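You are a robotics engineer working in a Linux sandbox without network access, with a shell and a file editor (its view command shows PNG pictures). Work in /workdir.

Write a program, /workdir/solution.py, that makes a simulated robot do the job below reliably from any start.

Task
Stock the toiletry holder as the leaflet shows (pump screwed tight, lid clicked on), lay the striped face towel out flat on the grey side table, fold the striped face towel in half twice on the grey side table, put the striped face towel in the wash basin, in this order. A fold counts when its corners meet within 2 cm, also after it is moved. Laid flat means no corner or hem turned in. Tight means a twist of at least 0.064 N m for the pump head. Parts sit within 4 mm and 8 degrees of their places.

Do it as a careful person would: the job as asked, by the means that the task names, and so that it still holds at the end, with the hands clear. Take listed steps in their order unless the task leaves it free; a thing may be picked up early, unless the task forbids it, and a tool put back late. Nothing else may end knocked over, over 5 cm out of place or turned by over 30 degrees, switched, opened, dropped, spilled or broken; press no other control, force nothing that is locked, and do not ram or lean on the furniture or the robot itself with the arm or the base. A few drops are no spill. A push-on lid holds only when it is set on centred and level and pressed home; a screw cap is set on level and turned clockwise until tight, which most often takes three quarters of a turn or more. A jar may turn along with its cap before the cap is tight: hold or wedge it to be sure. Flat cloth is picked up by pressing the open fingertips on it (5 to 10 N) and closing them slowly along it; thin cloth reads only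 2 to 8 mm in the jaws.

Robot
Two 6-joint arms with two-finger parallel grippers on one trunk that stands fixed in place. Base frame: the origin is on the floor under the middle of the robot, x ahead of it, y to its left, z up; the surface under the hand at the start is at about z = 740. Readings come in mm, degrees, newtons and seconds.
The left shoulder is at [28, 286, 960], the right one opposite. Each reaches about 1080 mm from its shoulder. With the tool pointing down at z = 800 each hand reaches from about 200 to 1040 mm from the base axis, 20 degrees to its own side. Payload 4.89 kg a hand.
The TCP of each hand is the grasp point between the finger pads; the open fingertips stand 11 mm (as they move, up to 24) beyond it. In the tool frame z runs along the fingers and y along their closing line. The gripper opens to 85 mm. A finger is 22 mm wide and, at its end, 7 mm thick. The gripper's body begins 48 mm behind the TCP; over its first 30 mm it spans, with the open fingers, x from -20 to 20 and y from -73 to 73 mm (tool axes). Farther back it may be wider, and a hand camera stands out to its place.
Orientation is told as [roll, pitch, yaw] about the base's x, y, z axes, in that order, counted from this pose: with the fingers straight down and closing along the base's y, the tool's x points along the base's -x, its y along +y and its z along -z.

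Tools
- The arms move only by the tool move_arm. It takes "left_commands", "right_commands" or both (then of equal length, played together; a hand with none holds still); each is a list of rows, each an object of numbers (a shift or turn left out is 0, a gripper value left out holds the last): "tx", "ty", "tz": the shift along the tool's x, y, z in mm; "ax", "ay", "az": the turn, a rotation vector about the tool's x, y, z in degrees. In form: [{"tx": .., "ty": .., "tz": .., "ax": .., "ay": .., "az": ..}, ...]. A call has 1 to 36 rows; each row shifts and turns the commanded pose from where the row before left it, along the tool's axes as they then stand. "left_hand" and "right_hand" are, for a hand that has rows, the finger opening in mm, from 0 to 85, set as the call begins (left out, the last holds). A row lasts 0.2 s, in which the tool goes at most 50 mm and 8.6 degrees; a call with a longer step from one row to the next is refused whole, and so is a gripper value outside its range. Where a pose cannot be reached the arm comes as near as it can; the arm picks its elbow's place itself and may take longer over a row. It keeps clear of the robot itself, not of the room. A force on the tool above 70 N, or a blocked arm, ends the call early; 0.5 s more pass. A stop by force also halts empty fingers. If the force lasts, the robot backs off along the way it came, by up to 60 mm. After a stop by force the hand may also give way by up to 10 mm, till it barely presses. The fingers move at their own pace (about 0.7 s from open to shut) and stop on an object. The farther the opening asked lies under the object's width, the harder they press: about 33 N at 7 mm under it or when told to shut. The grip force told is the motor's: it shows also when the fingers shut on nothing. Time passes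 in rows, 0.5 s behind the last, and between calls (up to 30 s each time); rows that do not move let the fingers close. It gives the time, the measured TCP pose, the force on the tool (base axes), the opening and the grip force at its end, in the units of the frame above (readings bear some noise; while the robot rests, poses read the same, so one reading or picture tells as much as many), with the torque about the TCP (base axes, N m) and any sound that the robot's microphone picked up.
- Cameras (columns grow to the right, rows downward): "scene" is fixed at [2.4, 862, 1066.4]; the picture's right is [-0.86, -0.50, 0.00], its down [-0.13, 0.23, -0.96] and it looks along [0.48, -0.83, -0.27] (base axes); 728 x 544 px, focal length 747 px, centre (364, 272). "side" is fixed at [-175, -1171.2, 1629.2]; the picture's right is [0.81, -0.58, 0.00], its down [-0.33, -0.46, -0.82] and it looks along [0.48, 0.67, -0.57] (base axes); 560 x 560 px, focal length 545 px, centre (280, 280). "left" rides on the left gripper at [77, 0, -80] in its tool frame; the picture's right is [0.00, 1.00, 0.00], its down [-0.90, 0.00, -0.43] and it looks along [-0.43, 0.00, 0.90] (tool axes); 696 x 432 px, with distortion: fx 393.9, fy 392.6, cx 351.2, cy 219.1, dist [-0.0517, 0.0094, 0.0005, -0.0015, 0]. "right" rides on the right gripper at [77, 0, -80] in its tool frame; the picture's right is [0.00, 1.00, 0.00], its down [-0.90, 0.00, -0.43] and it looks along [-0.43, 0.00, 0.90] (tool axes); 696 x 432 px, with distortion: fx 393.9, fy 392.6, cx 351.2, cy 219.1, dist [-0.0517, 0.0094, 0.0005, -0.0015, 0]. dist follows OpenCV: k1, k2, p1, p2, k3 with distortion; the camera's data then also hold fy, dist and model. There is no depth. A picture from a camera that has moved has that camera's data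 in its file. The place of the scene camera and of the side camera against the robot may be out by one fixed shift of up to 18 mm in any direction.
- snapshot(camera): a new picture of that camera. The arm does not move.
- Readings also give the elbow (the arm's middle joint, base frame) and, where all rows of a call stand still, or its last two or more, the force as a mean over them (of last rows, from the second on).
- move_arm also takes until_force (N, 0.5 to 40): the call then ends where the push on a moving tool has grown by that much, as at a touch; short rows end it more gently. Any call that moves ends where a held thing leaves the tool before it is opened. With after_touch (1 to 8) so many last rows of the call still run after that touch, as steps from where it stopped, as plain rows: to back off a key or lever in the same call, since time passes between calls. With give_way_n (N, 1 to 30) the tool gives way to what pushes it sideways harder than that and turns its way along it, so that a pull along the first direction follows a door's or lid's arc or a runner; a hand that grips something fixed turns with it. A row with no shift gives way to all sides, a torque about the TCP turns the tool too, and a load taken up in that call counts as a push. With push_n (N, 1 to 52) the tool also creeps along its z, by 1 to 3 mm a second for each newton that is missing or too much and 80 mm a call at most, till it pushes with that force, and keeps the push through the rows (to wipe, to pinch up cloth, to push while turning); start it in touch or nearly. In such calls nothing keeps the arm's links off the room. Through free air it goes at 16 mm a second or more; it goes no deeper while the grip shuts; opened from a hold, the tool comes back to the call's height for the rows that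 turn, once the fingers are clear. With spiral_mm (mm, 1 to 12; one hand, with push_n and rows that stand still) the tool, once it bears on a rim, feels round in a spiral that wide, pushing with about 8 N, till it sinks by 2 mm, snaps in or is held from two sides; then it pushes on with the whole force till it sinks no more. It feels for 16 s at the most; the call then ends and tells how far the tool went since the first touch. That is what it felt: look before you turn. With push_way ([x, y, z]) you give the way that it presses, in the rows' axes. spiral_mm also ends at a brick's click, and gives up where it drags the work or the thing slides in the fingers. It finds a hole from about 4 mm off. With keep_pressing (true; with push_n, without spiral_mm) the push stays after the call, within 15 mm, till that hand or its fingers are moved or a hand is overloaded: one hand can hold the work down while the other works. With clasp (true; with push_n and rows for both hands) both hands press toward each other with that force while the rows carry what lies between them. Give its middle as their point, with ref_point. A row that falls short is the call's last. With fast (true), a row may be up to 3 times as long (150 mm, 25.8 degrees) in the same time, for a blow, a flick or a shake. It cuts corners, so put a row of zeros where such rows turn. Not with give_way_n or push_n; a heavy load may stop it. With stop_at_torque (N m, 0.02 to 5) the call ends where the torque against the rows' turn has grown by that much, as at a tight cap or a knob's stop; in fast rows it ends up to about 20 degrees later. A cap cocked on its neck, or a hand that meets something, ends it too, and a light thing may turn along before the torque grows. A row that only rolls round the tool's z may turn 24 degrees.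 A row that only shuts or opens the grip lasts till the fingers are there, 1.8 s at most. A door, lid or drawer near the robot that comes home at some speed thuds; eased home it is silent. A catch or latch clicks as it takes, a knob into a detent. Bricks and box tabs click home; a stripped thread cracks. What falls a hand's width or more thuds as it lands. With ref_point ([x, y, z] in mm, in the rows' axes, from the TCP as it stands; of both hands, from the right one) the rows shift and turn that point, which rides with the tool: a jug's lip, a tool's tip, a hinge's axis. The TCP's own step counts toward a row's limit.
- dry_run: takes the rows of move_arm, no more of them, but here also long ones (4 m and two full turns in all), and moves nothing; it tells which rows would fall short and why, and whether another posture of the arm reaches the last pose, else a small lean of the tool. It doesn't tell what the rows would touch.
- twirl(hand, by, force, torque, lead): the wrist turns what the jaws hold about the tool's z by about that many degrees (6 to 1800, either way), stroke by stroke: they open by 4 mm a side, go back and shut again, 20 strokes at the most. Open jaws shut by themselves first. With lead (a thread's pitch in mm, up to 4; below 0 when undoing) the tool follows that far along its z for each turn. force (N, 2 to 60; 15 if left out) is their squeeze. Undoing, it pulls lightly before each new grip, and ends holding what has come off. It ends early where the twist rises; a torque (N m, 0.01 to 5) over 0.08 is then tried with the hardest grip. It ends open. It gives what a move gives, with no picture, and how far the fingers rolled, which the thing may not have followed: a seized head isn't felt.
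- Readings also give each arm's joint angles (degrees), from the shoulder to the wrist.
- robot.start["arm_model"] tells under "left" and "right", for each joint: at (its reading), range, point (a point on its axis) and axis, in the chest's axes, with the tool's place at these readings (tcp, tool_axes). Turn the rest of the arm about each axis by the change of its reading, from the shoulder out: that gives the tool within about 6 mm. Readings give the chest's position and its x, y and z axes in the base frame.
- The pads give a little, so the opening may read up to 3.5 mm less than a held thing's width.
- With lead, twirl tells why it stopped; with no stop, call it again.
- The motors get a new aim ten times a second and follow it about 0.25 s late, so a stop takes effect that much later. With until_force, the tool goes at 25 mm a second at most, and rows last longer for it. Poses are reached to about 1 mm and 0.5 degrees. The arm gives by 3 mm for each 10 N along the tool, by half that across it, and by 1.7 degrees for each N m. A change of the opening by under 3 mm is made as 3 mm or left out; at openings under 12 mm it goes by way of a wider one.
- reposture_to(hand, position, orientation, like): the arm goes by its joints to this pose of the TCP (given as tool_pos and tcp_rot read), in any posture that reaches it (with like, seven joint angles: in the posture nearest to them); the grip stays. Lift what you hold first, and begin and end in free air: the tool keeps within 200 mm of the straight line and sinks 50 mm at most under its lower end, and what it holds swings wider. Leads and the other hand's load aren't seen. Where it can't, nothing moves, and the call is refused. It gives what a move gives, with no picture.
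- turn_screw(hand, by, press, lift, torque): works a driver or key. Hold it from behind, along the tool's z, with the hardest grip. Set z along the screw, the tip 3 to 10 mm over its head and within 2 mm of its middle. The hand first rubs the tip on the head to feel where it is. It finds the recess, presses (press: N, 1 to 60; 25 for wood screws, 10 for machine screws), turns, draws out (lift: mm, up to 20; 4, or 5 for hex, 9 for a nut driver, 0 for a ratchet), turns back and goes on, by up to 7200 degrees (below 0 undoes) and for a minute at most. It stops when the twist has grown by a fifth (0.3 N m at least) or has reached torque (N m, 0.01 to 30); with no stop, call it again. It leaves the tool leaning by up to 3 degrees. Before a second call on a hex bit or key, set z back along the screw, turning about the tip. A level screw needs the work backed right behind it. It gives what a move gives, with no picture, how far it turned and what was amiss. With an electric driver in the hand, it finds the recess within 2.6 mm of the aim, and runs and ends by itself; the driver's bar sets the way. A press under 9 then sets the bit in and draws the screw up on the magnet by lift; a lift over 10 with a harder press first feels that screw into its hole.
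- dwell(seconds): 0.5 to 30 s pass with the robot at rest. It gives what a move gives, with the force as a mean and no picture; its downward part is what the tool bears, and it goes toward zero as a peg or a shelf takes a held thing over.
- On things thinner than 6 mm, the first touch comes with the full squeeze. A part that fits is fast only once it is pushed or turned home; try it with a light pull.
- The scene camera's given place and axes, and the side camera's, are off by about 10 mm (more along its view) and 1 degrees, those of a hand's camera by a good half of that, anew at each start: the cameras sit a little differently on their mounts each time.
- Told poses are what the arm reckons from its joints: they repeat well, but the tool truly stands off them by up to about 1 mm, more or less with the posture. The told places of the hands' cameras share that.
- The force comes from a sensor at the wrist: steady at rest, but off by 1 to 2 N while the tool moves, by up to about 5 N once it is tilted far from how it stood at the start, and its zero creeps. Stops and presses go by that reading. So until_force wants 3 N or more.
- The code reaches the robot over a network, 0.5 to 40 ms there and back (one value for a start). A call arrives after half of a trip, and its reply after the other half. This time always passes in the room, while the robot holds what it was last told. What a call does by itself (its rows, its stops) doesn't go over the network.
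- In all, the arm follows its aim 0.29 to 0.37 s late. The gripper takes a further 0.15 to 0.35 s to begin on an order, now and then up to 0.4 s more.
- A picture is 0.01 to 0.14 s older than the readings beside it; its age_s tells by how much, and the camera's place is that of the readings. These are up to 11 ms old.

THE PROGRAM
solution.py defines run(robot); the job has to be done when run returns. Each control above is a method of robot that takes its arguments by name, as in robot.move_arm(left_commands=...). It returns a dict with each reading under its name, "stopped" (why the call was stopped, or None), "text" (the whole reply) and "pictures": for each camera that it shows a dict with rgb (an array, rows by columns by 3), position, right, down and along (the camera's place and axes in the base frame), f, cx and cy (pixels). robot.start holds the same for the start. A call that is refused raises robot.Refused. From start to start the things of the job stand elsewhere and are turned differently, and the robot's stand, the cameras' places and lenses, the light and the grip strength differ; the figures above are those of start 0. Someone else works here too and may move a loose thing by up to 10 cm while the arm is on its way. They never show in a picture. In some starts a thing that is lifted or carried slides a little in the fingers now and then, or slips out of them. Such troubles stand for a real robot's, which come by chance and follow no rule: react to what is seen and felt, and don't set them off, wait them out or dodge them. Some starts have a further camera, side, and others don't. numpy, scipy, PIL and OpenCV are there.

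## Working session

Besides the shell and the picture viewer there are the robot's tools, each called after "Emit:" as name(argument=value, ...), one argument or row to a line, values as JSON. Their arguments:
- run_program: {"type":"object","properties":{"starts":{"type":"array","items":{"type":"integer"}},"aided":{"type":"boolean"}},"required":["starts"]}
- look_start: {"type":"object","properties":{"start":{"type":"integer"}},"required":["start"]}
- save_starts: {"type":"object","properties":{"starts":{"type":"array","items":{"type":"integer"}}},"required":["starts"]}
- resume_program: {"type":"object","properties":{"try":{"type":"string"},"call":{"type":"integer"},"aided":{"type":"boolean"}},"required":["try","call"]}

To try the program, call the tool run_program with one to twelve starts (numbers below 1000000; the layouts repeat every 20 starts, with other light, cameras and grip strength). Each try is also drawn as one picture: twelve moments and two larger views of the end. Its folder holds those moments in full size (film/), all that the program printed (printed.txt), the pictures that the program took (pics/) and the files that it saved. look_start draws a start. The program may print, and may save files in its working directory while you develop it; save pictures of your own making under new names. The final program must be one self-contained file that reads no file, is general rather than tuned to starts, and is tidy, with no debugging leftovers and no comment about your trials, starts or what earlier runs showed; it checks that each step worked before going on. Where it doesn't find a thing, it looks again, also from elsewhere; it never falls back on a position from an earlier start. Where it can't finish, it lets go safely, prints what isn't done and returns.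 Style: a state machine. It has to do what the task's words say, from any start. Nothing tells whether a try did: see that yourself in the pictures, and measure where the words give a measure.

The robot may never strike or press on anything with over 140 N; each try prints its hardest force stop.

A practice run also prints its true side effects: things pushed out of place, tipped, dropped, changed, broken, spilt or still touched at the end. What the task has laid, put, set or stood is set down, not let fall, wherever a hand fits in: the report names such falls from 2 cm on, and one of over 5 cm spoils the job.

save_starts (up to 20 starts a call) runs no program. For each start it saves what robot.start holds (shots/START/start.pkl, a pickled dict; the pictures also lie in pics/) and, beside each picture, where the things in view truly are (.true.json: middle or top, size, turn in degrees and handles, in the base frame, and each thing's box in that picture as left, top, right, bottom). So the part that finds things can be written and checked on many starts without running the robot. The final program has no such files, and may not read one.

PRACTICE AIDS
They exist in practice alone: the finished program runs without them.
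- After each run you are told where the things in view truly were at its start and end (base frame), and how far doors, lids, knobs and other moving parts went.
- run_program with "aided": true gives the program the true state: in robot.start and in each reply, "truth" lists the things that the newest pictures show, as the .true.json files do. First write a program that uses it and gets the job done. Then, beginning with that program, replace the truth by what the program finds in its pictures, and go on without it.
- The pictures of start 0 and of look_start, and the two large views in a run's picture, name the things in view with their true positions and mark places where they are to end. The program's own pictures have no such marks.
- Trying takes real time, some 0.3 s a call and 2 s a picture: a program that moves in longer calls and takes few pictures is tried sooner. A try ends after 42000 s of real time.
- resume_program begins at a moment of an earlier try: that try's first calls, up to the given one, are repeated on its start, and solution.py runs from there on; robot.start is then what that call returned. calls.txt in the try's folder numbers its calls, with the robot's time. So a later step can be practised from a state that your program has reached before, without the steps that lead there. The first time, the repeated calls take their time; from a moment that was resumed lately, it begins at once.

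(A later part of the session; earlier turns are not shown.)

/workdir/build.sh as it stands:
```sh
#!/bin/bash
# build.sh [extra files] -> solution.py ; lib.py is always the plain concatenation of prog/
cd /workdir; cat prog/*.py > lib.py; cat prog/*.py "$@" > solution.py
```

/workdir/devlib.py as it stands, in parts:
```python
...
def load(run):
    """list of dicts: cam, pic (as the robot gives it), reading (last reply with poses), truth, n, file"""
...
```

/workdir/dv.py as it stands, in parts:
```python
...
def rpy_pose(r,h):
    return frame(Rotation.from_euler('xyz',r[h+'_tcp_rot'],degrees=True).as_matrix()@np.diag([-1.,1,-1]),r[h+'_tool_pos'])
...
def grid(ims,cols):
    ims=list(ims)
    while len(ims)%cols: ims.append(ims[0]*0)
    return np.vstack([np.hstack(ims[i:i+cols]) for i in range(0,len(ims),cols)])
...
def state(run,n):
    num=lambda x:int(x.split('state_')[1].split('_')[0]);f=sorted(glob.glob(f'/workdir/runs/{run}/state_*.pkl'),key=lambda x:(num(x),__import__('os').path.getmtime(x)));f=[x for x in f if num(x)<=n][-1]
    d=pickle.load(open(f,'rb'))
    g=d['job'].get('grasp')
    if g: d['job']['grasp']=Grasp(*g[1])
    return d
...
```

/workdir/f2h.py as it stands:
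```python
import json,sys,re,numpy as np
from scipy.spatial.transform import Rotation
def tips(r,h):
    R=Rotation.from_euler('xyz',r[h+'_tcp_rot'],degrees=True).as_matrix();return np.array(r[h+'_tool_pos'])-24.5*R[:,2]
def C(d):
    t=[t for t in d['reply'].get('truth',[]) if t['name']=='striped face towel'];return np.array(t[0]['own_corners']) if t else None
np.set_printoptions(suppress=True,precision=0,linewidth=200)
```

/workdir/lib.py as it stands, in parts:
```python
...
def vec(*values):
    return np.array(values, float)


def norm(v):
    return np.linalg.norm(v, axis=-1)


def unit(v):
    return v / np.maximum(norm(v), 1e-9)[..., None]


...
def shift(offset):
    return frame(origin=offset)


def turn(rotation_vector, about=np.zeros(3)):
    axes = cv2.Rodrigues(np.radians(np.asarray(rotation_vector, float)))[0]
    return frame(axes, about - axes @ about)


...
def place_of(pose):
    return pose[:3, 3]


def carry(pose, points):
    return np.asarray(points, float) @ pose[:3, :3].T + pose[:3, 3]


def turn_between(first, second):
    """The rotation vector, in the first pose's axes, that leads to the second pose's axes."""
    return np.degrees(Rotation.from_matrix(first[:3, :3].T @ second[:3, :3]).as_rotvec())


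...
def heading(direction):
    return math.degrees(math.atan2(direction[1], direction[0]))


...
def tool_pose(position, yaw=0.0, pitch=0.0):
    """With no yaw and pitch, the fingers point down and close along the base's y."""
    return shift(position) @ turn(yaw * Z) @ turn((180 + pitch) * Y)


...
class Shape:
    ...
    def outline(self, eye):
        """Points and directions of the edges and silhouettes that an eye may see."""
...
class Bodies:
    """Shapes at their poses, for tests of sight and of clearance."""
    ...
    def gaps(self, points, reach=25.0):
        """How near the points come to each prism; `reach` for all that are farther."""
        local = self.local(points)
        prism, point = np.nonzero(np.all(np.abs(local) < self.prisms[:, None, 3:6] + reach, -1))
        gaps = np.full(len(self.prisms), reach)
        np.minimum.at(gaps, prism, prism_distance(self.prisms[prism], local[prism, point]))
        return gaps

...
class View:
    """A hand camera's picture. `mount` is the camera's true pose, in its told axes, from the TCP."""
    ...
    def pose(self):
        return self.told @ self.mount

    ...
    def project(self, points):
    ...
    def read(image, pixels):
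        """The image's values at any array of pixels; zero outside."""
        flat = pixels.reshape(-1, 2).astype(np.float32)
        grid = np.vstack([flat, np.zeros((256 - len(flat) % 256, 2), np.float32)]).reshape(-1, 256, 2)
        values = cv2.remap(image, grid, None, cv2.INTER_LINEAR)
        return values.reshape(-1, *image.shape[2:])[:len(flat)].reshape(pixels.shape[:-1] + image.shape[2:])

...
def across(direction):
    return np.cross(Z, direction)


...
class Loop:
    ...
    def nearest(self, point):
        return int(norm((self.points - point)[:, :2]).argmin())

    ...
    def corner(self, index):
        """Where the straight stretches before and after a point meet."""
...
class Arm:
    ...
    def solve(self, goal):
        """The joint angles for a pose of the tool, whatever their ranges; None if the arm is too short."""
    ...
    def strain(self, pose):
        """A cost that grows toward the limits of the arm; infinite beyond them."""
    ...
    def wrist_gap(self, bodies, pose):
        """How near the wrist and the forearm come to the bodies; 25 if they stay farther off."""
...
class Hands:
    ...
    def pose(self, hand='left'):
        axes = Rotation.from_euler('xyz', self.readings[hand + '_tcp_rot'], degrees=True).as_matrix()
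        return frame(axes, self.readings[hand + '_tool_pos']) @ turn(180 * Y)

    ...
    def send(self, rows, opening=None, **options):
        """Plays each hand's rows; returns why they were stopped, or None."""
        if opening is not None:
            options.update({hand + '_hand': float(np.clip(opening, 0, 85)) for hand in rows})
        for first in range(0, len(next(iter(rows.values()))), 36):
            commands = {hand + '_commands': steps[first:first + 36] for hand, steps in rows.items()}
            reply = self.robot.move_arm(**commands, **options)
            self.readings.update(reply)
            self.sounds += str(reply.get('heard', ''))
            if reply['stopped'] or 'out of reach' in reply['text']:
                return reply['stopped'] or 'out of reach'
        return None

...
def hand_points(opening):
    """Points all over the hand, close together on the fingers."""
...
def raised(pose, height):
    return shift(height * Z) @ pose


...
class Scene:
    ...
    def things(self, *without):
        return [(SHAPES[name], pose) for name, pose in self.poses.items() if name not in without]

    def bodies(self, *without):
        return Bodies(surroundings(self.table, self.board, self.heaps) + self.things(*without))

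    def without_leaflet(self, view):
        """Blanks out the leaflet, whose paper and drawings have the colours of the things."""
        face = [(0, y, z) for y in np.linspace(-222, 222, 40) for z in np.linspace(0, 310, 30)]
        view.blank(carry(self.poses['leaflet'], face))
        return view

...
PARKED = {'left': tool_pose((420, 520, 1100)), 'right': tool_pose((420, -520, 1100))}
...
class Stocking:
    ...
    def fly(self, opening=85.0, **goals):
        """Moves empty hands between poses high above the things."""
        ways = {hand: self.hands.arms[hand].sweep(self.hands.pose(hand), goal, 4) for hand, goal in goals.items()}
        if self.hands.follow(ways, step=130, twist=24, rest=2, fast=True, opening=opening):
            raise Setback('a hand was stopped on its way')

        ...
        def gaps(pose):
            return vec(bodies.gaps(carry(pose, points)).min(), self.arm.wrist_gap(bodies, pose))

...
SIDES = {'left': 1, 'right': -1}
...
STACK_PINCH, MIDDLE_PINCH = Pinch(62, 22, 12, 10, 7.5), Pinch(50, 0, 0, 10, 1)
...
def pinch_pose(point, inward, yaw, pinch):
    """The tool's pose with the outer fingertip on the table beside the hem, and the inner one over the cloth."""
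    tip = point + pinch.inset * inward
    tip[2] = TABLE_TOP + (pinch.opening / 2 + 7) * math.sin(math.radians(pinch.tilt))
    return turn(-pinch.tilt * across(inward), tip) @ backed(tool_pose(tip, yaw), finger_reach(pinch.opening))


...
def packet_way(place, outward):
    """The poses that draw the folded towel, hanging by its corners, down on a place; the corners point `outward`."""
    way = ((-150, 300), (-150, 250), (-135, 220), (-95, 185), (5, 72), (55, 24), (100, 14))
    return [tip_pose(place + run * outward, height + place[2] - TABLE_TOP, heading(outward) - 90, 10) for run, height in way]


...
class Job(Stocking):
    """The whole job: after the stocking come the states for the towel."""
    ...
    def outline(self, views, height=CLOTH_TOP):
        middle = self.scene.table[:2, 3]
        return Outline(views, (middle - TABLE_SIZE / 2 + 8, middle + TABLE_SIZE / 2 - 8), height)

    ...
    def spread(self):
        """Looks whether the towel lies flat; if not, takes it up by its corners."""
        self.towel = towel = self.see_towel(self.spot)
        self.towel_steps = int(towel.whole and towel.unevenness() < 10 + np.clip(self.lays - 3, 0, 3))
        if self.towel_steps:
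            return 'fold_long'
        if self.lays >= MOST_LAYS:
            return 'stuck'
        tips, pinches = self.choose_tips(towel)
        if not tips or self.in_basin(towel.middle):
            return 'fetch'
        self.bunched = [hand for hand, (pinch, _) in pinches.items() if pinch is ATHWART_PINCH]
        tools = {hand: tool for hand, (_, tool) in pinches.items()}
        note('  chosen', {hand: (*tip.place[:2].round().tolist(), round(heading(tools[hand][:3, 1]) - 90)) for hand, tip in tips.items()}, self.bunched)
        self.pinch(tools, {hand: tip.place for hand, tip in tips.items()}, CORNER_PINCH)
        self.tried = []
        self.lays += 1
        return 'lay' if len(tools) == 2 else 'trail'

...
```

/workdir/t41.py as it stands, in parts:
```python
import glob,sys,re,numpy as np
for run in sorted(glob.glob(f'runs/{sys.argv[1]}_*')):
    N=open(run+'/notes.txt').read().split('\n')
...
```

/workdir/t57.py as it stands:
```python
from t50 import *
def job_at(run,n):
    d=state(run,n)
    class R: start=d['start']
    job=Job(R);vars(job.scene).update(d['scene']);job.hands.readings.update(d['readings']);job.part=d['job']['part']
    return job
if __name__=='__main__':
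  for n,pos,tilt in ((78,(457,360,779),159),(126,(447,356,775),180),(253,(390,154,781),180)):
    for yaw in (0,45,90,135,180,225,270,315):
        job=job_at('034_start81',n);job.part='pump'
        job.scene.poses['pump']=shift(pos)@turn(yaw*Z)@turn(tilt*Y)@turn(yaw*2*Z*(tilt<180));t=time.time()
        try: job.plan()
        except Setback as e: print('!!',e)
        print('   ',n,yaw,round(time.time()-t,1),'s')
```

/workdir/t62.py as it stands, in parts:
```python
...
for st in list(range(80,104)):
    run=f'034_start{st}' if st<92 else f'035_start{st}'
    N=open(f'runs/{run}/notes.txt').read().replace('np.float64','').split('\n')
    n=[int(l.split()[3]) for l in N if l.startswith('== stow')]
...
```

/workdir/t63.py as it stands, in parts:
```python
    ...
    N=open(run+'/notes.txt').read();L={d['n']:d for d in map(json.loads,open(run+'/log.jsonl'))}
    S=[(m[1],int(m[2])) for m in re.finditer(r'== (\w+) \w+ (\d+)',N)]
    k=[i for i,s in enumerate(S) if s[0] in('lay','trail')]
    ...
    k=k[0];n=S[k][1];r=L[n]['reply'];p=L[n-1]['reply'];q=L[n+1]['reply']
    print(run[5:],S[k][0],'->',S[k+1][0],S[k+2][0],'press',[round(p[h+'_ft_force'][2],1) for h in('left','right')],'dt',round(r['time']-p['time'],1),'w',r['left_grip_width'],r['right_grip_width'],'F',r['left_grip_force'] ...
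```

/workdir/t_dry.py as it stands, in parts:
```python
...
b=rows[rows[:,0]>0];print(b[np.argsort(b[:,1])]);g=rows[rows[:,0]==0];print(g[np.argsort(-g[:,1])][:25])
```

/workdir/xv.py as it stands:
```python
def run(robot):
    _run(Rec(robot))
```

```bash
cd /workdir; export OMP_NUM_THREADS=1 OPENBLAS_NUM_THREADS=1; cat > t64.py <<'E'
from t57 import *
for st in (91,98,101,96,100,102):
    run=f'034_start{st}' if st<92 else f'035_start{st}'
    N=open(f'runs/{run}/notes.txt').read().replace('np.float64','').split('\n')
    n=[int(l.split()[3]) for l in N if l.startswith('== stow')]
    job=job_at(run,n[0]);sc=job.scene
    k=[i for i,l in enumerate(N) if l.startswith('== stow')][0]
    C=np.c_[eval(N[k+1][N[k+1].index('[['):N[k+1].index(']]')+2]),[756]*4]
    arm=job.hands.arms['right'];basin=sc.poses['basin'];pinch=STACK_PINCH
    inward=carry(turn(42*Z),unit(C[1]-C[0]))
    print(st,'range',arm.range.round().tolist() if st==91 else '')
    for flip in (0,180):
        tool=pinch_pose(C[0]-3*across(inward),inward,heading(inward)+90-flip,pinch)
        for h in (0,130):
            p=raised(tool,h);print('  flip',flip,h,arm.solve(p).round(),round(arm.strain(p),2),norm(carry(p,[(0,0,-242),(85,0,-90)])[:,:2]).round())
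        pts=np.vstack([hand_points(w) for w in range(62,0,-14)])
        print('     gap',Bodies(sc.things()).gaps(carry(tool,pts)).min().round(),arm.wrist_gap(sc.bodies(),tool))
    for a in (34,214):
      for dx in (0,15,30,45):
        way=packet_way(carry(basin,(dx,0,4)),carry(turn(a*Z),basin[:3,0]))
        print('  way',a,dx,[round(float(arm.strain(p)),1) for p in way],arm.solve(way[0 if a==34 else -1]).round())
        if max(map(arm.strain,way))<.3: break
E
python t64.py; grep -h "fall short\|out of reach" runs/034_start91/log.jsonl runs/035_start98/log.jsonl | python -c "
import sys,json
for l in sys.stdin:
    d=json.loads(l);print(d['n'],[x for x in d['reply']['text'].split('\n') if 'reach' in x])"
```

```text
91 range [[-170.0, 170.0], [-95.0, 112.0], [2.0, 164.0], [-66.0, 273.0], [-170.0, 170.0], [-175.0, 175.0]]
  flip 0 0 [ 54.  34. 107. 138. 102.  14.] inf [323. 256.]
  flip 0 130 [ 54.  22. 102. 121. 102.  14.] inf [323. 256.]
     gap 25.0 25.0
  flip 180 0 [  54.   34.  107.  138.  102. -166.] 0.43 [323. 413.]
  flip 180 130 [  54.   22.  102.  121.  102. -166.] 0.43 [323. 413.]
     gap 25.0 25.0
  way 34 0 [0.0, inf, inf, 0.0, 0.0, 0.0, 0.0] [-40. -47. 128.  81.  90.  16.]
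  way 34 15 [0.0, inf, 0.0, 0.0, 0.0, 0.0, 0.0] [-37. -44. 127.  84.  90.  19.]
  way 34 30 [0.0, inf, 0.0, 0.0, 0.0, 0.0, 0.0] [-35. -41. 126.  86.  90.  22.]
  way 34 45 [0.0, 0.0, 0.0, 0.0, 0.0, 0.0, 0.0] [-32. -38. 126.  88.  90.  24.]
  way 214 0 [0.0, 0.0, 0.0, 0.0, 0.0, 0.3, inf] [ -27.   -4.  160.  156.   90. -151.]
  way 214 15 [0.0, 0.0, 0.0, 0.0, 0.0, 0.2, inf] [ -25.   -2.  158.  156.   90. -149.]
  way 214 30 [0.0, 0.0, 0.0, 0.0, 0.0, 0.0, 0.5] [ -24.    1.  156.  156.   90. -148.]
  way 214 45 [0.0, 0.0, 0.0, 0.0, 0.0, 0.0, 0.3] [ -22.    3.  154.  156.   90. -146.]
98 range 
  flip 0 0 [ 55.  33. 108. 138. 102.  14.] inf [312. 245.]
  flip 0 130 [ 55.  21. 103. 121. 102.  14.] inf [312. 245.]
     gap 25.0 25.0
  flip 180 0 [  55.   33.  108.  139.  102. -166.] 0.38 [312. 402.]
  flip 180 130 [  55.   21.  103.  121.  102. -166.] 0.38 [312. 402.]
     gap 25.0 25.0
  way 34 0 [0.0, inf, 0.0, 0.0, 0.0, 0.0, 0.0] [-52. -41. 127.  85.  90.   4.]
  way 34 15 [0.0, 0.0, 0.0, 0.0, 0.0, 0.0, 0.0] [-49. -39. 126.  87.  90.   7.]
  way 214 0 [0.0, 0.0, 0.0, 0.0, 0.0, 0.2, inf] [ -39.   -1.  158.  157.   90. -164.]
  way 214 15 [0.0, 0.0, 0.0, 0.0, 0.0, 0.1, 0.5] [ -37.    1.  156.  157.   90. -161.]
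  way 214 30 [0.0, 0.0, 0.0, 0.0, 0.0, 0.0, 0.3] [ -35.    3.  153.  157.   90. -160.]
101 range 
  flip 0 0 [ 52.  29. 118. 145. 102.   9.] inf [287. 237.]
  flip 0 130 [ 52.  15. 112. 125. 102.   9.] inf [287. 237.]
     gap 25.0 25.0
  flip 180 0 [  52.   29.  118.  144.  102. -171.] 0.71 [287. 377.]
  flip 180 130 [  52.   15.  112.  125.  102. -171.] 0.71 [287. 377.]
     gap 25.0 25.0
  way 34 0 [0.0, 0.0, 0.0, 0.0, 0.0, 0.0, 0.0] [-46. -29. 122.  93.  90.  10.]
  way 214 0 [0.0, 0.0, 0.0, 0.0, 0.0, 0.0, 0.1] [ -37.    8.  148.  155.   90. -161.]
96 range 
  flip 0 0 [ 60.  42.  91. 128. 101.  21.] 0.0 [365. 282.]
  flip 0 130 [ 60.  32.  86. 113. 101.  21.] 0.0 [365. 282.]
     gap 25.0 25.0
  flip 180 0 [  60.   42.   91.  128.  101. -159.] 0.0 [365. 451.]
  flip 180 130 [  60.   32.   86.  113.  101. -159.] 0.0 [365. 451.]
     gap 25.0 25.0
  way 34 0 [0.0, 0.0, 0.0, 0.0, 0.0, 0.0, 0.0] [-20. -15. 114.  99.  90.  36.]
  way 214 0 [0.0, 0.0, 0.0, 0.0, 0.0, 0.0, 0.0] [ -14.   18.  133.  150.   90. -139.]
100 range 
  flip 0 0 [ 45.  30. 116. 144. 102.   7.] 0.0 [349. 299.]
  flip 0 130 [ 45.  16. 110. 125. 102.   7.] 0.0 [349. 299.]
     gap 25.0 25.0
  flip 180 0 [  45.   30.  116.  144.  102. -173.] inf [349. 439.]
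  flip 180 130 [  45.   16.  110.  125.  102. -173.] inf [349. 439.]
     gap 25.0 25.0
  way 34 0 [0.0, 0.0, 0.0, 0.0, 0.0, 0.0, 0.0] [-51. -35. 125.  89.  90.   5.]
  way 214 0 [0.0, 0.0, 0.0, 0.0, 0.0, 0.0, 0.6] [ -40.    3.  153.  156.   90. -164.]
  way 214 15 [0.0, 0.0, 0.0, 0.0, 0.0, 0.0, 0.3] [ -38.    5.  151.  156.   90. -162.]
102 range 
  flip 0 0 [ 54.  38. 100. 135. 102.  14.] 0.0 [360. 289.]
  flip 0 130 [ 54.  26.  95. 118. 102.  14.] 0.0 [360. 289.]
     gap 25.0 25.0
  flip 180 0 [  54.   37.  100.  135.  102. -166.] 0.43 [360. 450.]
  flip 180 130 [  54.   26.   95.  118.  102. -166.] 0.43 [360. 450.]
     gap 25.0 25.0
  way 34 0 [0.0, 0.0, 0.0, 0.0, 0.0, 0.0, 0.0] [-36. -30. 122.  93.  90.  20.]
  way 214 0 [0.0, 0.0, 0.0, 0.0, 0.0, 0.0, 0.0] [ -28.    8.  148.  155.   90. -152.]
302 ["right hand out of reach, approached as far as the arm can: row 3 (row 3: the arm would meet the robot's body; short by 3.0 mm and 0.0 degrees)"]
323 ["right hand out of reach, approached as far as the arm can: row 3 (row 3: the arm would meet the robot's body; short by 5.0 mm and 0.0 degrees)"]
329 ["right hand out of reach, approached as far as the arm can: row 3 (row 3: the arm would meet the robot's body; short by 8.0 mm and 0.0 degrees)"]
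463 ["right hand out of reach, approached as far as the arm can: row 2 (row 2: the arm would meet the robot's body; short by 6.0 mm and 0.0 degrees)"]
485 ["right hand out of reach, approached as far as the arm can: row 3 (row 3: the arm would meet the robot's body; short by 7.0 mm and 0.0 degrees)"]
600 ["right hand out of reach, approached as far as the arm can: row 3 (row 3: the arm would meet the robot's body; short by 8.0 mm and 0.0 degrees)"]
637 ["right hand out of reach, approached as far as the arm can: row 2 (row 2: the arm would meet the robot's body; short by 7.0 mm and 0.0 degrees)"]
659 ["right hand out of reach, approached as far as the arm can: row 3 (row 3: the arm would meet the robot's body; short by 8.0 mm and 0.0 degrees)"]
800 ["right hand out of reach, approached as far as the arm can: row 2 (row 2: the arm would meet the robot's body; short by 8.0 mm and 0.0 degrees)"]
843 ["right hand out of reach, approached as far as the arm can: row 5 (row 5: the arm would meet the robot's body; short by 4.0 mm and 0.0 degrees)"]
901 ["right hand out of reach, approached as far as the arm can: row 2 (row 2: the arm would meet the robot's body; short by 7.0 mm and 0.0 degrees)"]
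922 ["right hand out of reach, approached as far as the arm can: row 3 (row 3: the arm would meet the robot's body; short by 8.0 mm and 0.0 degrees)"]
943 ["right hand out of reach, approached as far as the arm can: row 2 (row 2: the arm would meet the robot's body; short by 7.0 mm and 0.0 degrees)"]
980 ["right hand out of reach, approached as far as the arm can: row 3 (row 3: the arm would meet the robot's body; short by 8.0 mm and 0.0 degrees)"]
1017 ["right hand out of reach, approached as far as the arm can: row 2 (row 2: the arm would meet the robot's body; short by 3.0 mm and 0.0 degrees)"]
1054 ["right hand out of reach, approached as far as the arm can: row 2 (row 2: the arm would meet the robot's body; short by 8.0 mm and 0.0 degrees)"]
1090 ["right hand out of reach, approached as far as the arm can: row 3 (row 3: the arm would meet the robot's body; short by 8.0 mm and 0.0 degrees)"]
1111 ["right hand out of reach, approached as far as the arm can: row 2 (row 2: the arm would meet the robot's body; short by 5.0 mm and 0.0 degrees)"]
```

```bash
cd /workdir; cat t_dry.py | head -40; cat > xd.py <<'E'

def run(robot):
    job=Job(robot);hands=job.hands
    job.fly(left=PARKED['left'],right=tool_pose((480,-50,1000),30))
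    def ok(poses):
        now,rows=hands.pose('right'),[]
        for g in poses:
            mv=now[:3,:3].T@(place_of(g)-place_of(now));sp=turn_between(now,g)
            rows.append(dict(zip(('tx','ty','tz','ax','ay','az'),map(float,(*mv,*sp)))));now=g
        return robot.dry_run(right_commands=rows)['text']
    pinch=STACK_PINCH
    for y in (20,60,110):
      for angle in (42,49):
        out=[]
        for x in (270,280,290,300,310,320,330):
            inward=carry(turn(angle*Z),-Y);tool=pinch_pose(vec(x,y,756)-3*across(inward),inward,heading(inward)+90,pinch)
            t=ok([raised(shift(100*X)@tool,130),raised(tool,130),tool])
            if (x,y,angle) in((270,20,42),(330,110,49)): print(t[:500])
            out.append(f"{x}:{norm(carry(tool,(85,0,-90))[:2]):.0f}:{'short' if 'short by' in t else 'ok'}")
        print(y,angle,*out)
E
./build.sh xd.py
```

```text
from dv import *
import pickle,re
D=pickle.load(open('runs/012_start0/dry.pkl','rb'))
class R: start=pickle.load(open('shots/0/start.pkl','rb'))
arm=Hands(R).arms['left']
def seg(p,a,b):
    t=np.clip((p-a)@(b-a)/((b-a)@(b-a)),0,1);return norm(p-a-t*(b-a))
rows=[]
for p,q,t in D:
    _,P,A=arm.forward(q);bad='short' in t
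    w=carry(p,(0,0,-242));cam=carry(p,(85,0,-90))
    sh=vec(60,420,960)
    rows.append((bad,q[2],q[3],q[4],norm(P[4][:2]-sh[:2]),norm(w[:2]-sh[:2]),seg(P[4],P[1],P[2]),norm(P[4][:2]),norm(w[:2]),norm(cam[:2]),P[4][2],*place_of(p),float(re.findall(r'short by ([\d.]+)',t)[0]) if bad else 0))
rows=np.array(rows);np.set_printoptions(precision=0,linewidth=200)
print('bad q2 q3 q4 r_w1 r_w d_upper r0_w1 r0_w r0cam z x y z short')
b=rows[rows[:,0]>0];print(b[np.argsort(b[:,1])]);g=rows[rows[:,0]==0];print(g[np.argsort(-g[:,1])][:25])
```

Emit:
run_program(
  starts=[18],
  aided=true,
)

```text
start 18: the program ran to its end; ended at 2 s after 43 calls; force stops 0; side effects: none; picture: runs/036_start18/film.png
truly, at the start (base frame, mm): toiletry holder middle [522.0, 301.0, 763.0], turned 93.0 degrees; body wash bottle middle [375.0, 364.0, 787.0], turned 100.0 degrees; soap dish middle [390.0, 195.0, 755.0], turned -90.0 degrees; guest soap middle [242.0, 393.0, 755.0], turned 176.0 degrees; sipping beaker middle [257.0, 175.0, 781.0], turned -40.0 degrees; pump head middle [437.0, 276.0, 758.0], turned -35.0 degrees; spout lid middle [262.0, 273.0, 761.0], turned 89.0 degrees; striped face towel middle [471.0, -70.0, 765.0], its own corners [[541.0, 36.0, 743.0], [467.0, -121.0, 742.0], [503.0, -185.0, 743.0], [387.0, 59.0, 746.0]], 28% lying open; grey side table top [560.0, -70.0, 740.0], turned -90.0 degrees; basin top [426.0, -418.0, 744.0], turned -98.0 degrees; green school t-shirt middle [728.0, 294.0, 772.0], its own corners (two of the hem, then the upper outer ends) [[649.0, 290.0, 741.0], [721.0, 298.0, 741.0], [777.0, 196.0, 741.0], [673.0, 371.0, 741.0]], the middle of its top edge [812.0, 271.0, 745.0], 20% lying open; toiletry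 board middle [410.0, 275.0, 743.0], turned -90.0 degrees; pump stand middle [390.0, 281.0, 771.0], turned -90.0 degrees; bed bath leaflet middle [749.0, -47.0, 873.0], turned -86.0 degrees; wash basin middle [426.0, -418.0, 765.0], turned -98.0 degrees; spiral notebook middle [745.0, 600.0, 783.0], turned -180.0 degrees
truly, at the end (base frame, mm): toiletry holder middle [522.0, 301.0, 763.0], turned 93.0 degrees; body wash bottle middle [375.0, 364.0, 787.0], turned 100.0 degrees; soap dish middle [390.0, 195.0, 755.0], turned -90.0 degrees; guest soap middle [242.0, 393.0, 755.0], turned 176.0 degrees; sipping beaker middle [257.0, 175.0, 781.0], turned -40.0 degrees; pump head middle [437.0, 276.0, 758.0], turned -35.0 degrees; spout lid middle [262.0, 273.0, 761.0], turned 89.0 degrees; striped face towel middle [471.0, -70.0, 765.0], its own corners [[541.0, 36.0, 743.0], [467.0, -121.0, 742.0], [503.0, -185.0, 743.0], [387.0, 59.0, 746.0]], 28% lying open; grey side table top [560.0, -70.0, 740.0], turned -90.0 degrees; basin top [426.0, -418.0, 744.0], turned -98.0 degrees; bed bath leaflet middle [749.0, -47.0, 873.0], turned -86.0 degrees; pump stand middle [390.0, 281.0, 771.0], turned -90.0 degrees; toiletry board middle [410.0, 275.0, 743.0], turned -90.0 degrees; wash basin middle [426.0, -418.0, 765.0], turned -98.0 degrees
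every row is in reach
20 42 270:208:ok 280:218:ok 290:227:ok 300:237:ok 310:247:ok 320:257:ok 330:267:ok
20 49 270:217:ok 280:227:ok 290:236:ok 300:246:ok 310:256:ok 320:266:ok 330:276:ok
60 42 270:204:ok 280:214:ok 290:224:ok 300:234:ok 310:244:ok 320:254:ok 330:264:ok
60 49 270:212:ok 280:222:ok 290:232:ok 300:242:ok 310:252:ok 320:262:ok 330:272:ok
110 42 270:211:ok 280:220:ok 290:230:ok 300:240:ok 310:250:ok 320:259:ok 330:269:ok
every row is in reach
110 49 270:216:ok 280:226:ok 290:236:ok 300:246:ok 310:256:ok 320:265:ok 330:275:ok
```

```bash
cd /workdir; export OMP_NUM_THREADS=1 OPENBLAS_NUM_THREADS=1; cat >> t_dry.py <<'E'
print('-----');g=rows[rows[:,0]==0];print(g[np.argsort(g[:,9])][:6]);print(g[np.argsort(g[:,8])][:4]);b=rows[rows[:,0]>0];print(b[np.argsort(b[:,9])][:10])
E
python t_dry.py | awk '/-----/{p=1} p'; python - <<'E'
import json
L={d['n']:d for d in map(json.loads,open('/workdir/runs/035_start98/log.jsonl'))}
for n in (302,323,843): r=L[n]['reply'];print(n,r['right_tool_pos'],r['right_tcp_rot'],r['right_joint angles'],{k:(len(v) if isinstance(v,list) else v) for k,v in L[n]['args'].items()})
E
```

```text
-----
[[   0.  149.  147.  137.  211.  291.  204.  214.  149.  197. 1110.  251.  176.  983.    0.]
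 [   0.  135.  147.  135.  341.  434.  281.  125.  144.  200.  991.  279.  106.  806.    0.]
 [   0.  128.  137.  140.  365.  459.  313.  118.  154.  207. 1080.  310.   62.  920.    0.]
 [   0.  126.  118.   93.  310.  402.  321.  219.  257.  224. 1205.  263.   69.  967.    0.]
 [   0.  134.  115.   92.  265.  355.  286.  255.  292.  226. 1187.  259.  139.  941.    0.]
 [   0.  144.  128.  105.  232.  320.  234.  252.  276.  235. 1133.  271.  197.  903.    0.]]
[[   0.  150.  210.  148.  254.  325.  199.  177.  143.  313.  961.  318.  143.  917.    0.]
 [   0.  135.  147.  135.  341.  434.  281.  125.  144.  200.  991.  279.  106.  806.    0.]
 [   0.  149.  147.  137.  211.  291.  204.  214.  149.  197. 1110.  251.  176.  983.    0.]
 [   0.  128.  137.  140.  365.  459.  313.  118.  154.  207. 1080.  310.   62.  920.    0.]]
[[   1.  133.  153.  142.  355.  448.  291.   77.   76.  169.  945.  244.   61.  782.   25.]
 [   1.  145.  143.  152.  274.  364.  229.  150.   77.  179. 1035.  247.  148.  907.   32.]
 [   1.  154.  183.  116.  230.  315.  174.  203.  174.  264.  979.  243.  146.  786.    6.]
 [   1.  161.  200.  115.  190.  263.  125.  235.  192.  267.  978.  237.  164.  814.   25.]
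 [   1.  150.   95.   73.  134.  163.  196.  298.  352.  287. 1172.  237.  246.  967.    4.]
 [   1.  164.  137.   39.  146.  206.  112.  350.  426.  329. 1067.  339.  175.  935.   17.]
 [   1.  161.  177.  125.  174.  239.  130.  250.  203.  336. 1045.  259.  196.  926.   10.]
 [   1.  161.  165.   85.  183.  261.  126.  298.  338.  337. 1017.  259.  210.  786.   12.]
 [   1.  161.  140.  114.  168.  243.  128.  328.  388.  358. 1054.  256.  383.  829.   15.]
 [   1.  163.  180.  124.  178.  254.  115.  247.  210.  358. 1003.  246.  235.  830.   25.]]
302 [626.9, -203.0, 1050.1] [-0.4, 0.0, -63.5] [8.2, 15.0, 0.0, 86.5, 101.0, 90.1, 71.7] {'right_commands': 1}
323 [583.3, -213.9, 766.6] [9.4, -0.1, -7.4] [3.6, 29.8, 0.0, 116.7, 148.4, 80.8, 11.1] {'left_commands': 1, 'right_commands': 1, 'push_n': 7, 'left_hand': 0.0, 'right_hand': 0.0}
843 [313.7, -324.4, 782.5] [0.0, 0.1, -94.9] [-9.0, -2.6, 0.0, 159.3, 156.7, 89.9, 85.8] {'left_commands': 5, 'right_commands': 5}
```

```bash
cd /workdir; export OMP_NUM_THREADS=1 OPENBLAS_NUM_THREADS=1; cat > t65.py <<'E'
import json,re,sys,glob,numpy as np
from f2h import *
np.set_printoptions(suppress=True,precision=0,linewidth=220)
for run in sorted(glob.glob(f'runs/{sys.argv[1]}_*')):
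    N=open(run+'/notes.txt').read().replace('np.float64','');L={d['n']:d for d in map(json.loads,open(run+'/log.jsonl'))}
    S=[(m[1],int(m[2]),m.start()) for m in re.finditer(r'== (\w+) \w+ (\d+)',N)]
    k=[i for i,s in enumerate(S) if s[0]=='fold_long']
    if not k: continue
    k=k[0]
    def at(n):
        while True:
            try: return C(L[n])
            except Exception: n-=1
    c0=at(S[k][1]);order=[np.argmax(c0[:,:2]@w) for w in((-1,1),(1,1),(1,-1),(-1,-1))]
    c0=c0[order];u=c0[0]-c0[3];u[2]=0;u/=np.linalg.norm(u);R=np.array([[u[1],-u[0],0],u])
    l=N[:S[k][2]].split('\n')[-2];seen=np.array(eval(l[l.index('[['):l.index(']]')+2]))[[0,3,2,1]]
    print(run[5:],'flat',((c0-c0[0])@R.T)[1:].ravel(),'seen-true',((np.c_[seen,[0]*4]-c0)@R.T).ravel())
    mv=[n for n in range(S[k][1]+1,S[k+1][1]+1) if L[n]['name']=='move_arm']
    for lab,n in (('pinched',mv[-5]),('over',mv[-4]),('down',mv[-3]),('fold1',mv[-1]),('fold2',S[k+2][1])):
        c=at(n)[order];d=(c-c[0])@R.T
        if lab in('pinched','down'):
            t=[(tips(L[n]['reply'],h)-c[i])@R.T for h,i in(('left',1),('right',2))];ex=f'tip-corner {t[0]} {t[1]}'
        else: ex=''
        if lab!='over': print('    ',lab,'bottom moved',(c[0]-c0[0])@R.T,'L0',d[1],'L1-top',d[2]-d[3],'top',d[3],ex)
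E
python t65.py 030
```

```text
030_start61 flat [ 271.    2.  270. -413.   -0. -405.] seen-true [-3.  2.  3.  2.  3. -2. -8. -6.]
     pinched bottom moved [15. -1.] L0 [244.   2.] L1-top [239.  -4.] top [   4. -408.] tip-corner [ -1. -14.] [-1. 13.]
     down bottom moved [ 7. -2.] L0 [43. 13.] L1-top [30.  4.] top [   9. -405.] tip-corner [ -2. -13.] [-1. 13.]
     fold1 bottom moved [ 7. -2.] L0 [ 6. 12.] L1-top [-7.  7.] top [   6. -407.] 
     fold2 bottom moved [  8. -16.] L0 [ 5. 11.] L1-top [-4.  2.] top [0. 4.] 
030_start62 flat [ 277.    8.  272. -407.    0. -406.] seen-true [-3.  4.  1.  2.  2. -3. -3. -4.]
     pinched bottom moved [19.  4.] L0 [245.   3.] L1-top [244.   2.] top [  -3. -413.] tip-corner [ -1. -13.] [-0. 14.]
     down bottom moved [13.  3.] L0 [41. 10.] L1-top [38.  5.] top [   0. -411.] tip-corner [ -1. -13.] [-1. 14.]
     fold1 bottom moved [13.  3.] L0 [3. 6.] L1-top [4. 7.] top [   0. -411.] 
     fold2 bottom moved [ 13. -10.] L0 [3. 5.] L1-top [3. 8.] top [5. 0.] 
030_start63 flat [ 277.    9.  270. -403.   -0. -407.] seen-true [-1.  3.  0.  0.  2. -1. -1. -3.]
     pinched bottom moved [20.  6.] L0 [245.   2.] L1-top [242.   7.] top [  -4. -413.] tip-corner [ -2. -14.] [-1. 11.]
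     down bottom moved [12.  4.] L0 [42.  6.] L1-top [37. 11.] top [   3. -411.] tip-corner [ -1. -14.] [-1. 11.]
     fold1 bottom moved [13.  4.] L0 [5. 0.] L1-top [ 3. 12.] top [   2. -411.] 
     fold2 bottom moved [12. -6.] L0 [4. 0.] L1-top [2. 3.] top [  1. -12.] 
030_start65 flat [ 277.    3.  268. -409.    0. -409.] seen-true [-2.  3.  1.  2.  3. -2. -7. -5.]
     pinched bottom moved [19.  4.] L0 [246.  -2.] L1-top [239.  -1.] top [  -3. -412.] tip-corner [ -1. -14.] [-0. 16.]
     down bottom moved [10.  2.] L0 [43.  7.] L1-top [31.  4.] top [   6. -410.] tip-corner [ -1. -15.] [-0. 15.]
     fold1 bottom moved [11.  2.] L0 [5. 4.] L1-top [-0.  6.] top [   4. -411.] 
     fold2 bottom moved [ 11. -14.] L0 [5. 3.] L1-top [-1.  4.] top [ 4. -6.] 
030_start67 flat [ 277.   11.  266. -406.    0. -406.] seen-true [-4.  3. -1.  1. -2.  0. -4. -1.]
     pinched bottom moved [20. 10.] L0 [245.   1.] L1-top [241.  -0.] top [  -9. -414.] tip-corner [ -1. -14.] [-2. 16.]
     down bottom moved [15.  9.] L0 [39.  5.] L1-top [40.  1.] top [  -7. -412.] tip-corner [ -1. -15.] [-1. 16.]
     fold1 bottom moved [15.  9.] L0 [3. 2.] L1-top [6. 4.] top [  -7. -412.] 
     fold2 bottom moved [16. -4.] L0 [1. 2.] L1-top [ 7. 11.] top [ 3. -5.] 
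030_start68 flat [ 276.    7.  272. -410.   -0. -402.] seen-true [-2.  3.  2.  2.  3. -1. -3. -6.]
     pinched bottom moved [19.  2.] L0 [245.   5.] L1-top [240.  -1.] top [  -0. -410.] tip-corner [ -1. -14.] [-1. 16.]
     down bottom moved [ 8. -1.] L0 [44. 14.] L1-top [34.  5.] top [   9. -407.] tip-corner [ -1. -13.] [-1. 16.]
     fold1 bottom moved [ 8. -1.] L0 [ 6. 11.] L1-top [0. 9.] top [  10. -408.] 
     fold2 bottom moved [  8. -18.] L0 [ 6. 10.] L1-top [-1.  5.] top [ 6. 12.] 
030_start69 flat [ 277.    6.  268. -407.    0. -404.] seen-true [-2.  2.  0.  0.  2. -3. -5. -7.]
     pinched bottom moved [20.  6.] L0 [244.  -0.] L1-top [243.  -2.] top [  -7. -410.] tip-corner [ -2. -16.] [-1. 12.]
     down bottom moved [13.  5.] L0 [41.  7.] L1-top [35.  2.] top [  -4. -407.] tip-corner [ -2. -16.] [-1. 13.]
     fold1 bottom moved [14.  5.] L0 [3. 3.] L1-top [2. 8.] top [  -5. -409.] 
     fold2 bottom moved [14. -9.] L0 [2. 2.] L1-top [1. 5.] top [ 1. -3.] 
030_start72 flat [ 278.    7.  269. -406.   -0. -408.] seen-true [-3.  4. -0.  2.  1. -3. -3. -4.]
     pinched bottom moved [19.  4.] L0 [246.   2.] L1-top [238.   3.] top [  -1. -413.] tip-corner [ -1. -13.] [-1. 16.]
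     down bottom moved [12.  2.] L0 [42. 10.] L1-top [33.  5.] top [   3. -411.] tip-corner [ -1. -14.] [-0. 16.]
     fold1 bottom moved [13.  2.] L0 [4. 7.] L1-top [-0.  7.] top [   2. -411.] 
     fold2 bottom moved [ 12. -11.] L0 [4. 6.] L1-top [-0.  8.] top [1. 3.] 
030_start73 flat [ 274.    4.  269. -412.   -0. -406.] seen-true [-4.  1. -1.  2.  2. -2. -7. -9.]
     pinched bottom moved [18.  2.] L0 [241.   0.] L1-top [239.  -2.] top [  -0. -411.] tip-corner [ -1. -15.] [-1. 13.]
     down bottom moved [12. -0.] L0 [41. 10.] L1-top [35.  2.] top [   1. -407.] tip-corner [ -1. -15.] [-0. 13.]
     fold1 bottom moved [13. -0.] L0 [4. 9.] L1-top [-3.  6.] top [  -1. -409.] 
     fold2 bottom moved [ 14. -12.] L0 [3. 9.] L1-top [0. 8.] top [-3. -2.] 
030_start74 flat [ 270.   15.  273. -401.   -0. -404.] seen-true [-3.  0.  0.  2.  0. -2. -3. -5.]
     pinched bottom moved [18.  7.] L0 [239.   7.] L1-top [242.   8.] top [   0. -415.] tip-corner [ -2. -16.] [-1. 14.]
     down bottom moved [14.  6.] L0 [37. 10.] L1-top [38.  6.] top [   0. -413.] tip-corner [ -1. -16.] [-1. 13.]
     fold1 bottom moved [13.  5.] L0 [2. 8.] L1-top [3. 6.] top [   1. -411.] 
     fold2 bottom moved [12. -4.] L0 [3. 6.] L1-top [4. 5.] top [   5. -412.] 
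030_start76 flat [ 277.    6.  271. -408.   -0. -409.] seen-true [-2.  2.  1.  1.  2. -1. -2. -3.]
     pinched bottom moved [20.  4.] L0 [243.   1.] L1-top [245.   3.] top [  -5. -414.] tip-corner [ -1. -15.] [-1. 13.]
     down bottom moved [13.  4.] L0 [41.  6.] L1-top [38.  9.] top [  -2. -413.] tip-corner [ -1. -15.] [-1. 12.]
     fold1 bottom moved [14.  4.] L0 [4. 1.] L1-top [ 3. 12.] top [  -2. -413.] 
     fold2 bottom moved [ 13. -11.] L0 [3. 0.] L1-top [2. 3.] top [6. 0.] 
030_start77 flat [ 278.    6.  269. -408.   -0. -406.] seen-true [-3.  2.  2.  3.  3. -3. -4. -6.]
     pinched bottom moved [19.  3.] L0 [245.   2.] L1-top [239.   1.] top [  -1. -412.] tip-corner [ -0. -14.] [-1. 15.]
     down bottom moved [11.  1.] L0 [43. 11.] L1-top [34.  2.] top [   4. -408.] tip-corner [ -1. -14.] [-0. 15.]
     fold1 bottom moved [11.  1.] L0 [5. 8.] L1-top [3. 4.] top [   3. -409.] 
     fold2 bottom moved [ 11. -11.] L0 [5. 8.] L1-top [ 3. 11.] top [4. 3.] 
```

```bash
cd /workdir; export OMP_NUM_THREADS=1 OPENBLAS_NUM_THREADS=1; ./build.sh dev_tail.py x.py xv.py; cat > t66.py <<'E'
from t57 import *
from f2h import C,tips
import re,glob,sys
np.set_printoptions(suppress=True,precision=1,linewidth=220)
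ims=[];E=[]
for run in sorted(glob.glob(f'runs/{sys.argv[1]}_*')):
    name=run[5:];N=open(run+'/notes.txt').read().replace('np.float64','');L={d['n']:d for d in map(json.loads,open(run+'/log.jsonl'))}
    S=[(m[1],int(m[2]),m.start()) for m in re.finditer(r'== (\w+) \w+ (\d+)',N)]
    k=[i for i,s in enumerate(S) if s[0]=='fold_long']
    if not k: continue
    k=k[0];job=job_at(name,S[k][1]);s=state(name,S[k][1])
    D=[d for d in devlib.load(name) if S[k][1]<d['n']<=S[k+1][1]][-2:]
    l=N[:S[k][2]].split('\n')[-2];seen=np.c_[np.array(eval(l[l.index('[['):l.index(']]')+2])),[743]*4]
    hem=unit(seen[0]-seen[1]);out=[]
    mv=[n for n in range(S[k][1]+1,S[k+1][1]+1) if L[n]['name']=='move_arm']
    for d,mate in zip(D,seen[:2]):
        v=job.scene.without_leaflet(View(d['pic'],rpy_pose(d['reading'],d['cam']),d['reading'][d['cam']+'_grip_width'],s['mounts'][d['cam']]))
        o=job.outline([v]);guess=mate+18*X;c=o.corner(o.nearest(guess+8*(SIDES[d['cam']]*hem-X)))
        now=C(L[mv[-4]]);t=now[norm(now-guess).argmin()];end=C(L[mv[-1]]);t1=end[norm(now-guess).argmin()]
        out+=[(c-mate)@hem,(c-t)@hem,(t1-mate)@hem,(c-t1)@hem]
        if len(ims)<6:
            im=np.ascontiguousarray(v.rgb[:,:,::-1]);cv2.circle(im,tuple(v.project(c).astype(int)),3,(0,0,255),-1);ims.append(im)
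    E.append(out);print(name,np.array(out))
print(np.mean(E,0),np.std(E,0))
cv2.imwrite('v/m.png',cv2.resize(grid(ims,2),None,fx=.6,fy=.6,interpolation=cv2.INTER_AREA))
E
python t66.py 030
```

```text
030_start61 [ -1.8   1.5  -4.2   2.4  -8.6 -10.1   1.5 -10.2]
030_start62 [ 5.   4.7 -0.7  5.7 -3.9 -5.4  2.5 -6.4]
030_start63 [ 6.8  4.4  1.1  5.6 -0.5 -2.6  3.  -3.6]
030_start65 [ 5.8  5.4 -0.7  6.5 -1.2 -7.4  5.2 -6.4]
030_start67 [12.2  5.1  6.   6.2 -0.3 -3.   3.6 -3.9]
030_start68 [ 0.2  3.1 -4.6  4.9 -9.3 -9.4 -1.8 -7.4]
030_start69 [ 8.2  4.2  3.   5.2 -1.6 -9.3  6.7 -8.2]
030_start72 [ 5.1  4.5 -1.5  6.6 -2.1 -5.4  3.3 -5.3]
030_start73 [ 4.   2.6 -0.6  4.6 -3.7 -9.8  6.1 -9.8]
030_start74 [10.8  3.6  5.1  5.7 -3.  -4.   2.9 -5.9]
030_start76 [ 5.2  4.4  1.7  3.4 -2.1 -4.5  3.3 -5.4]
030_start77 [  4.6   3.9  -1.3   6.   -6.1 -10.6   4.5 -10.6]
[ 5.5  4.   0.3  5.2 -3.5 -6.8  3.4 -6.9] [3.7 1.1 3.1 1.2 2.9 2.8 2.1 2.2]
```

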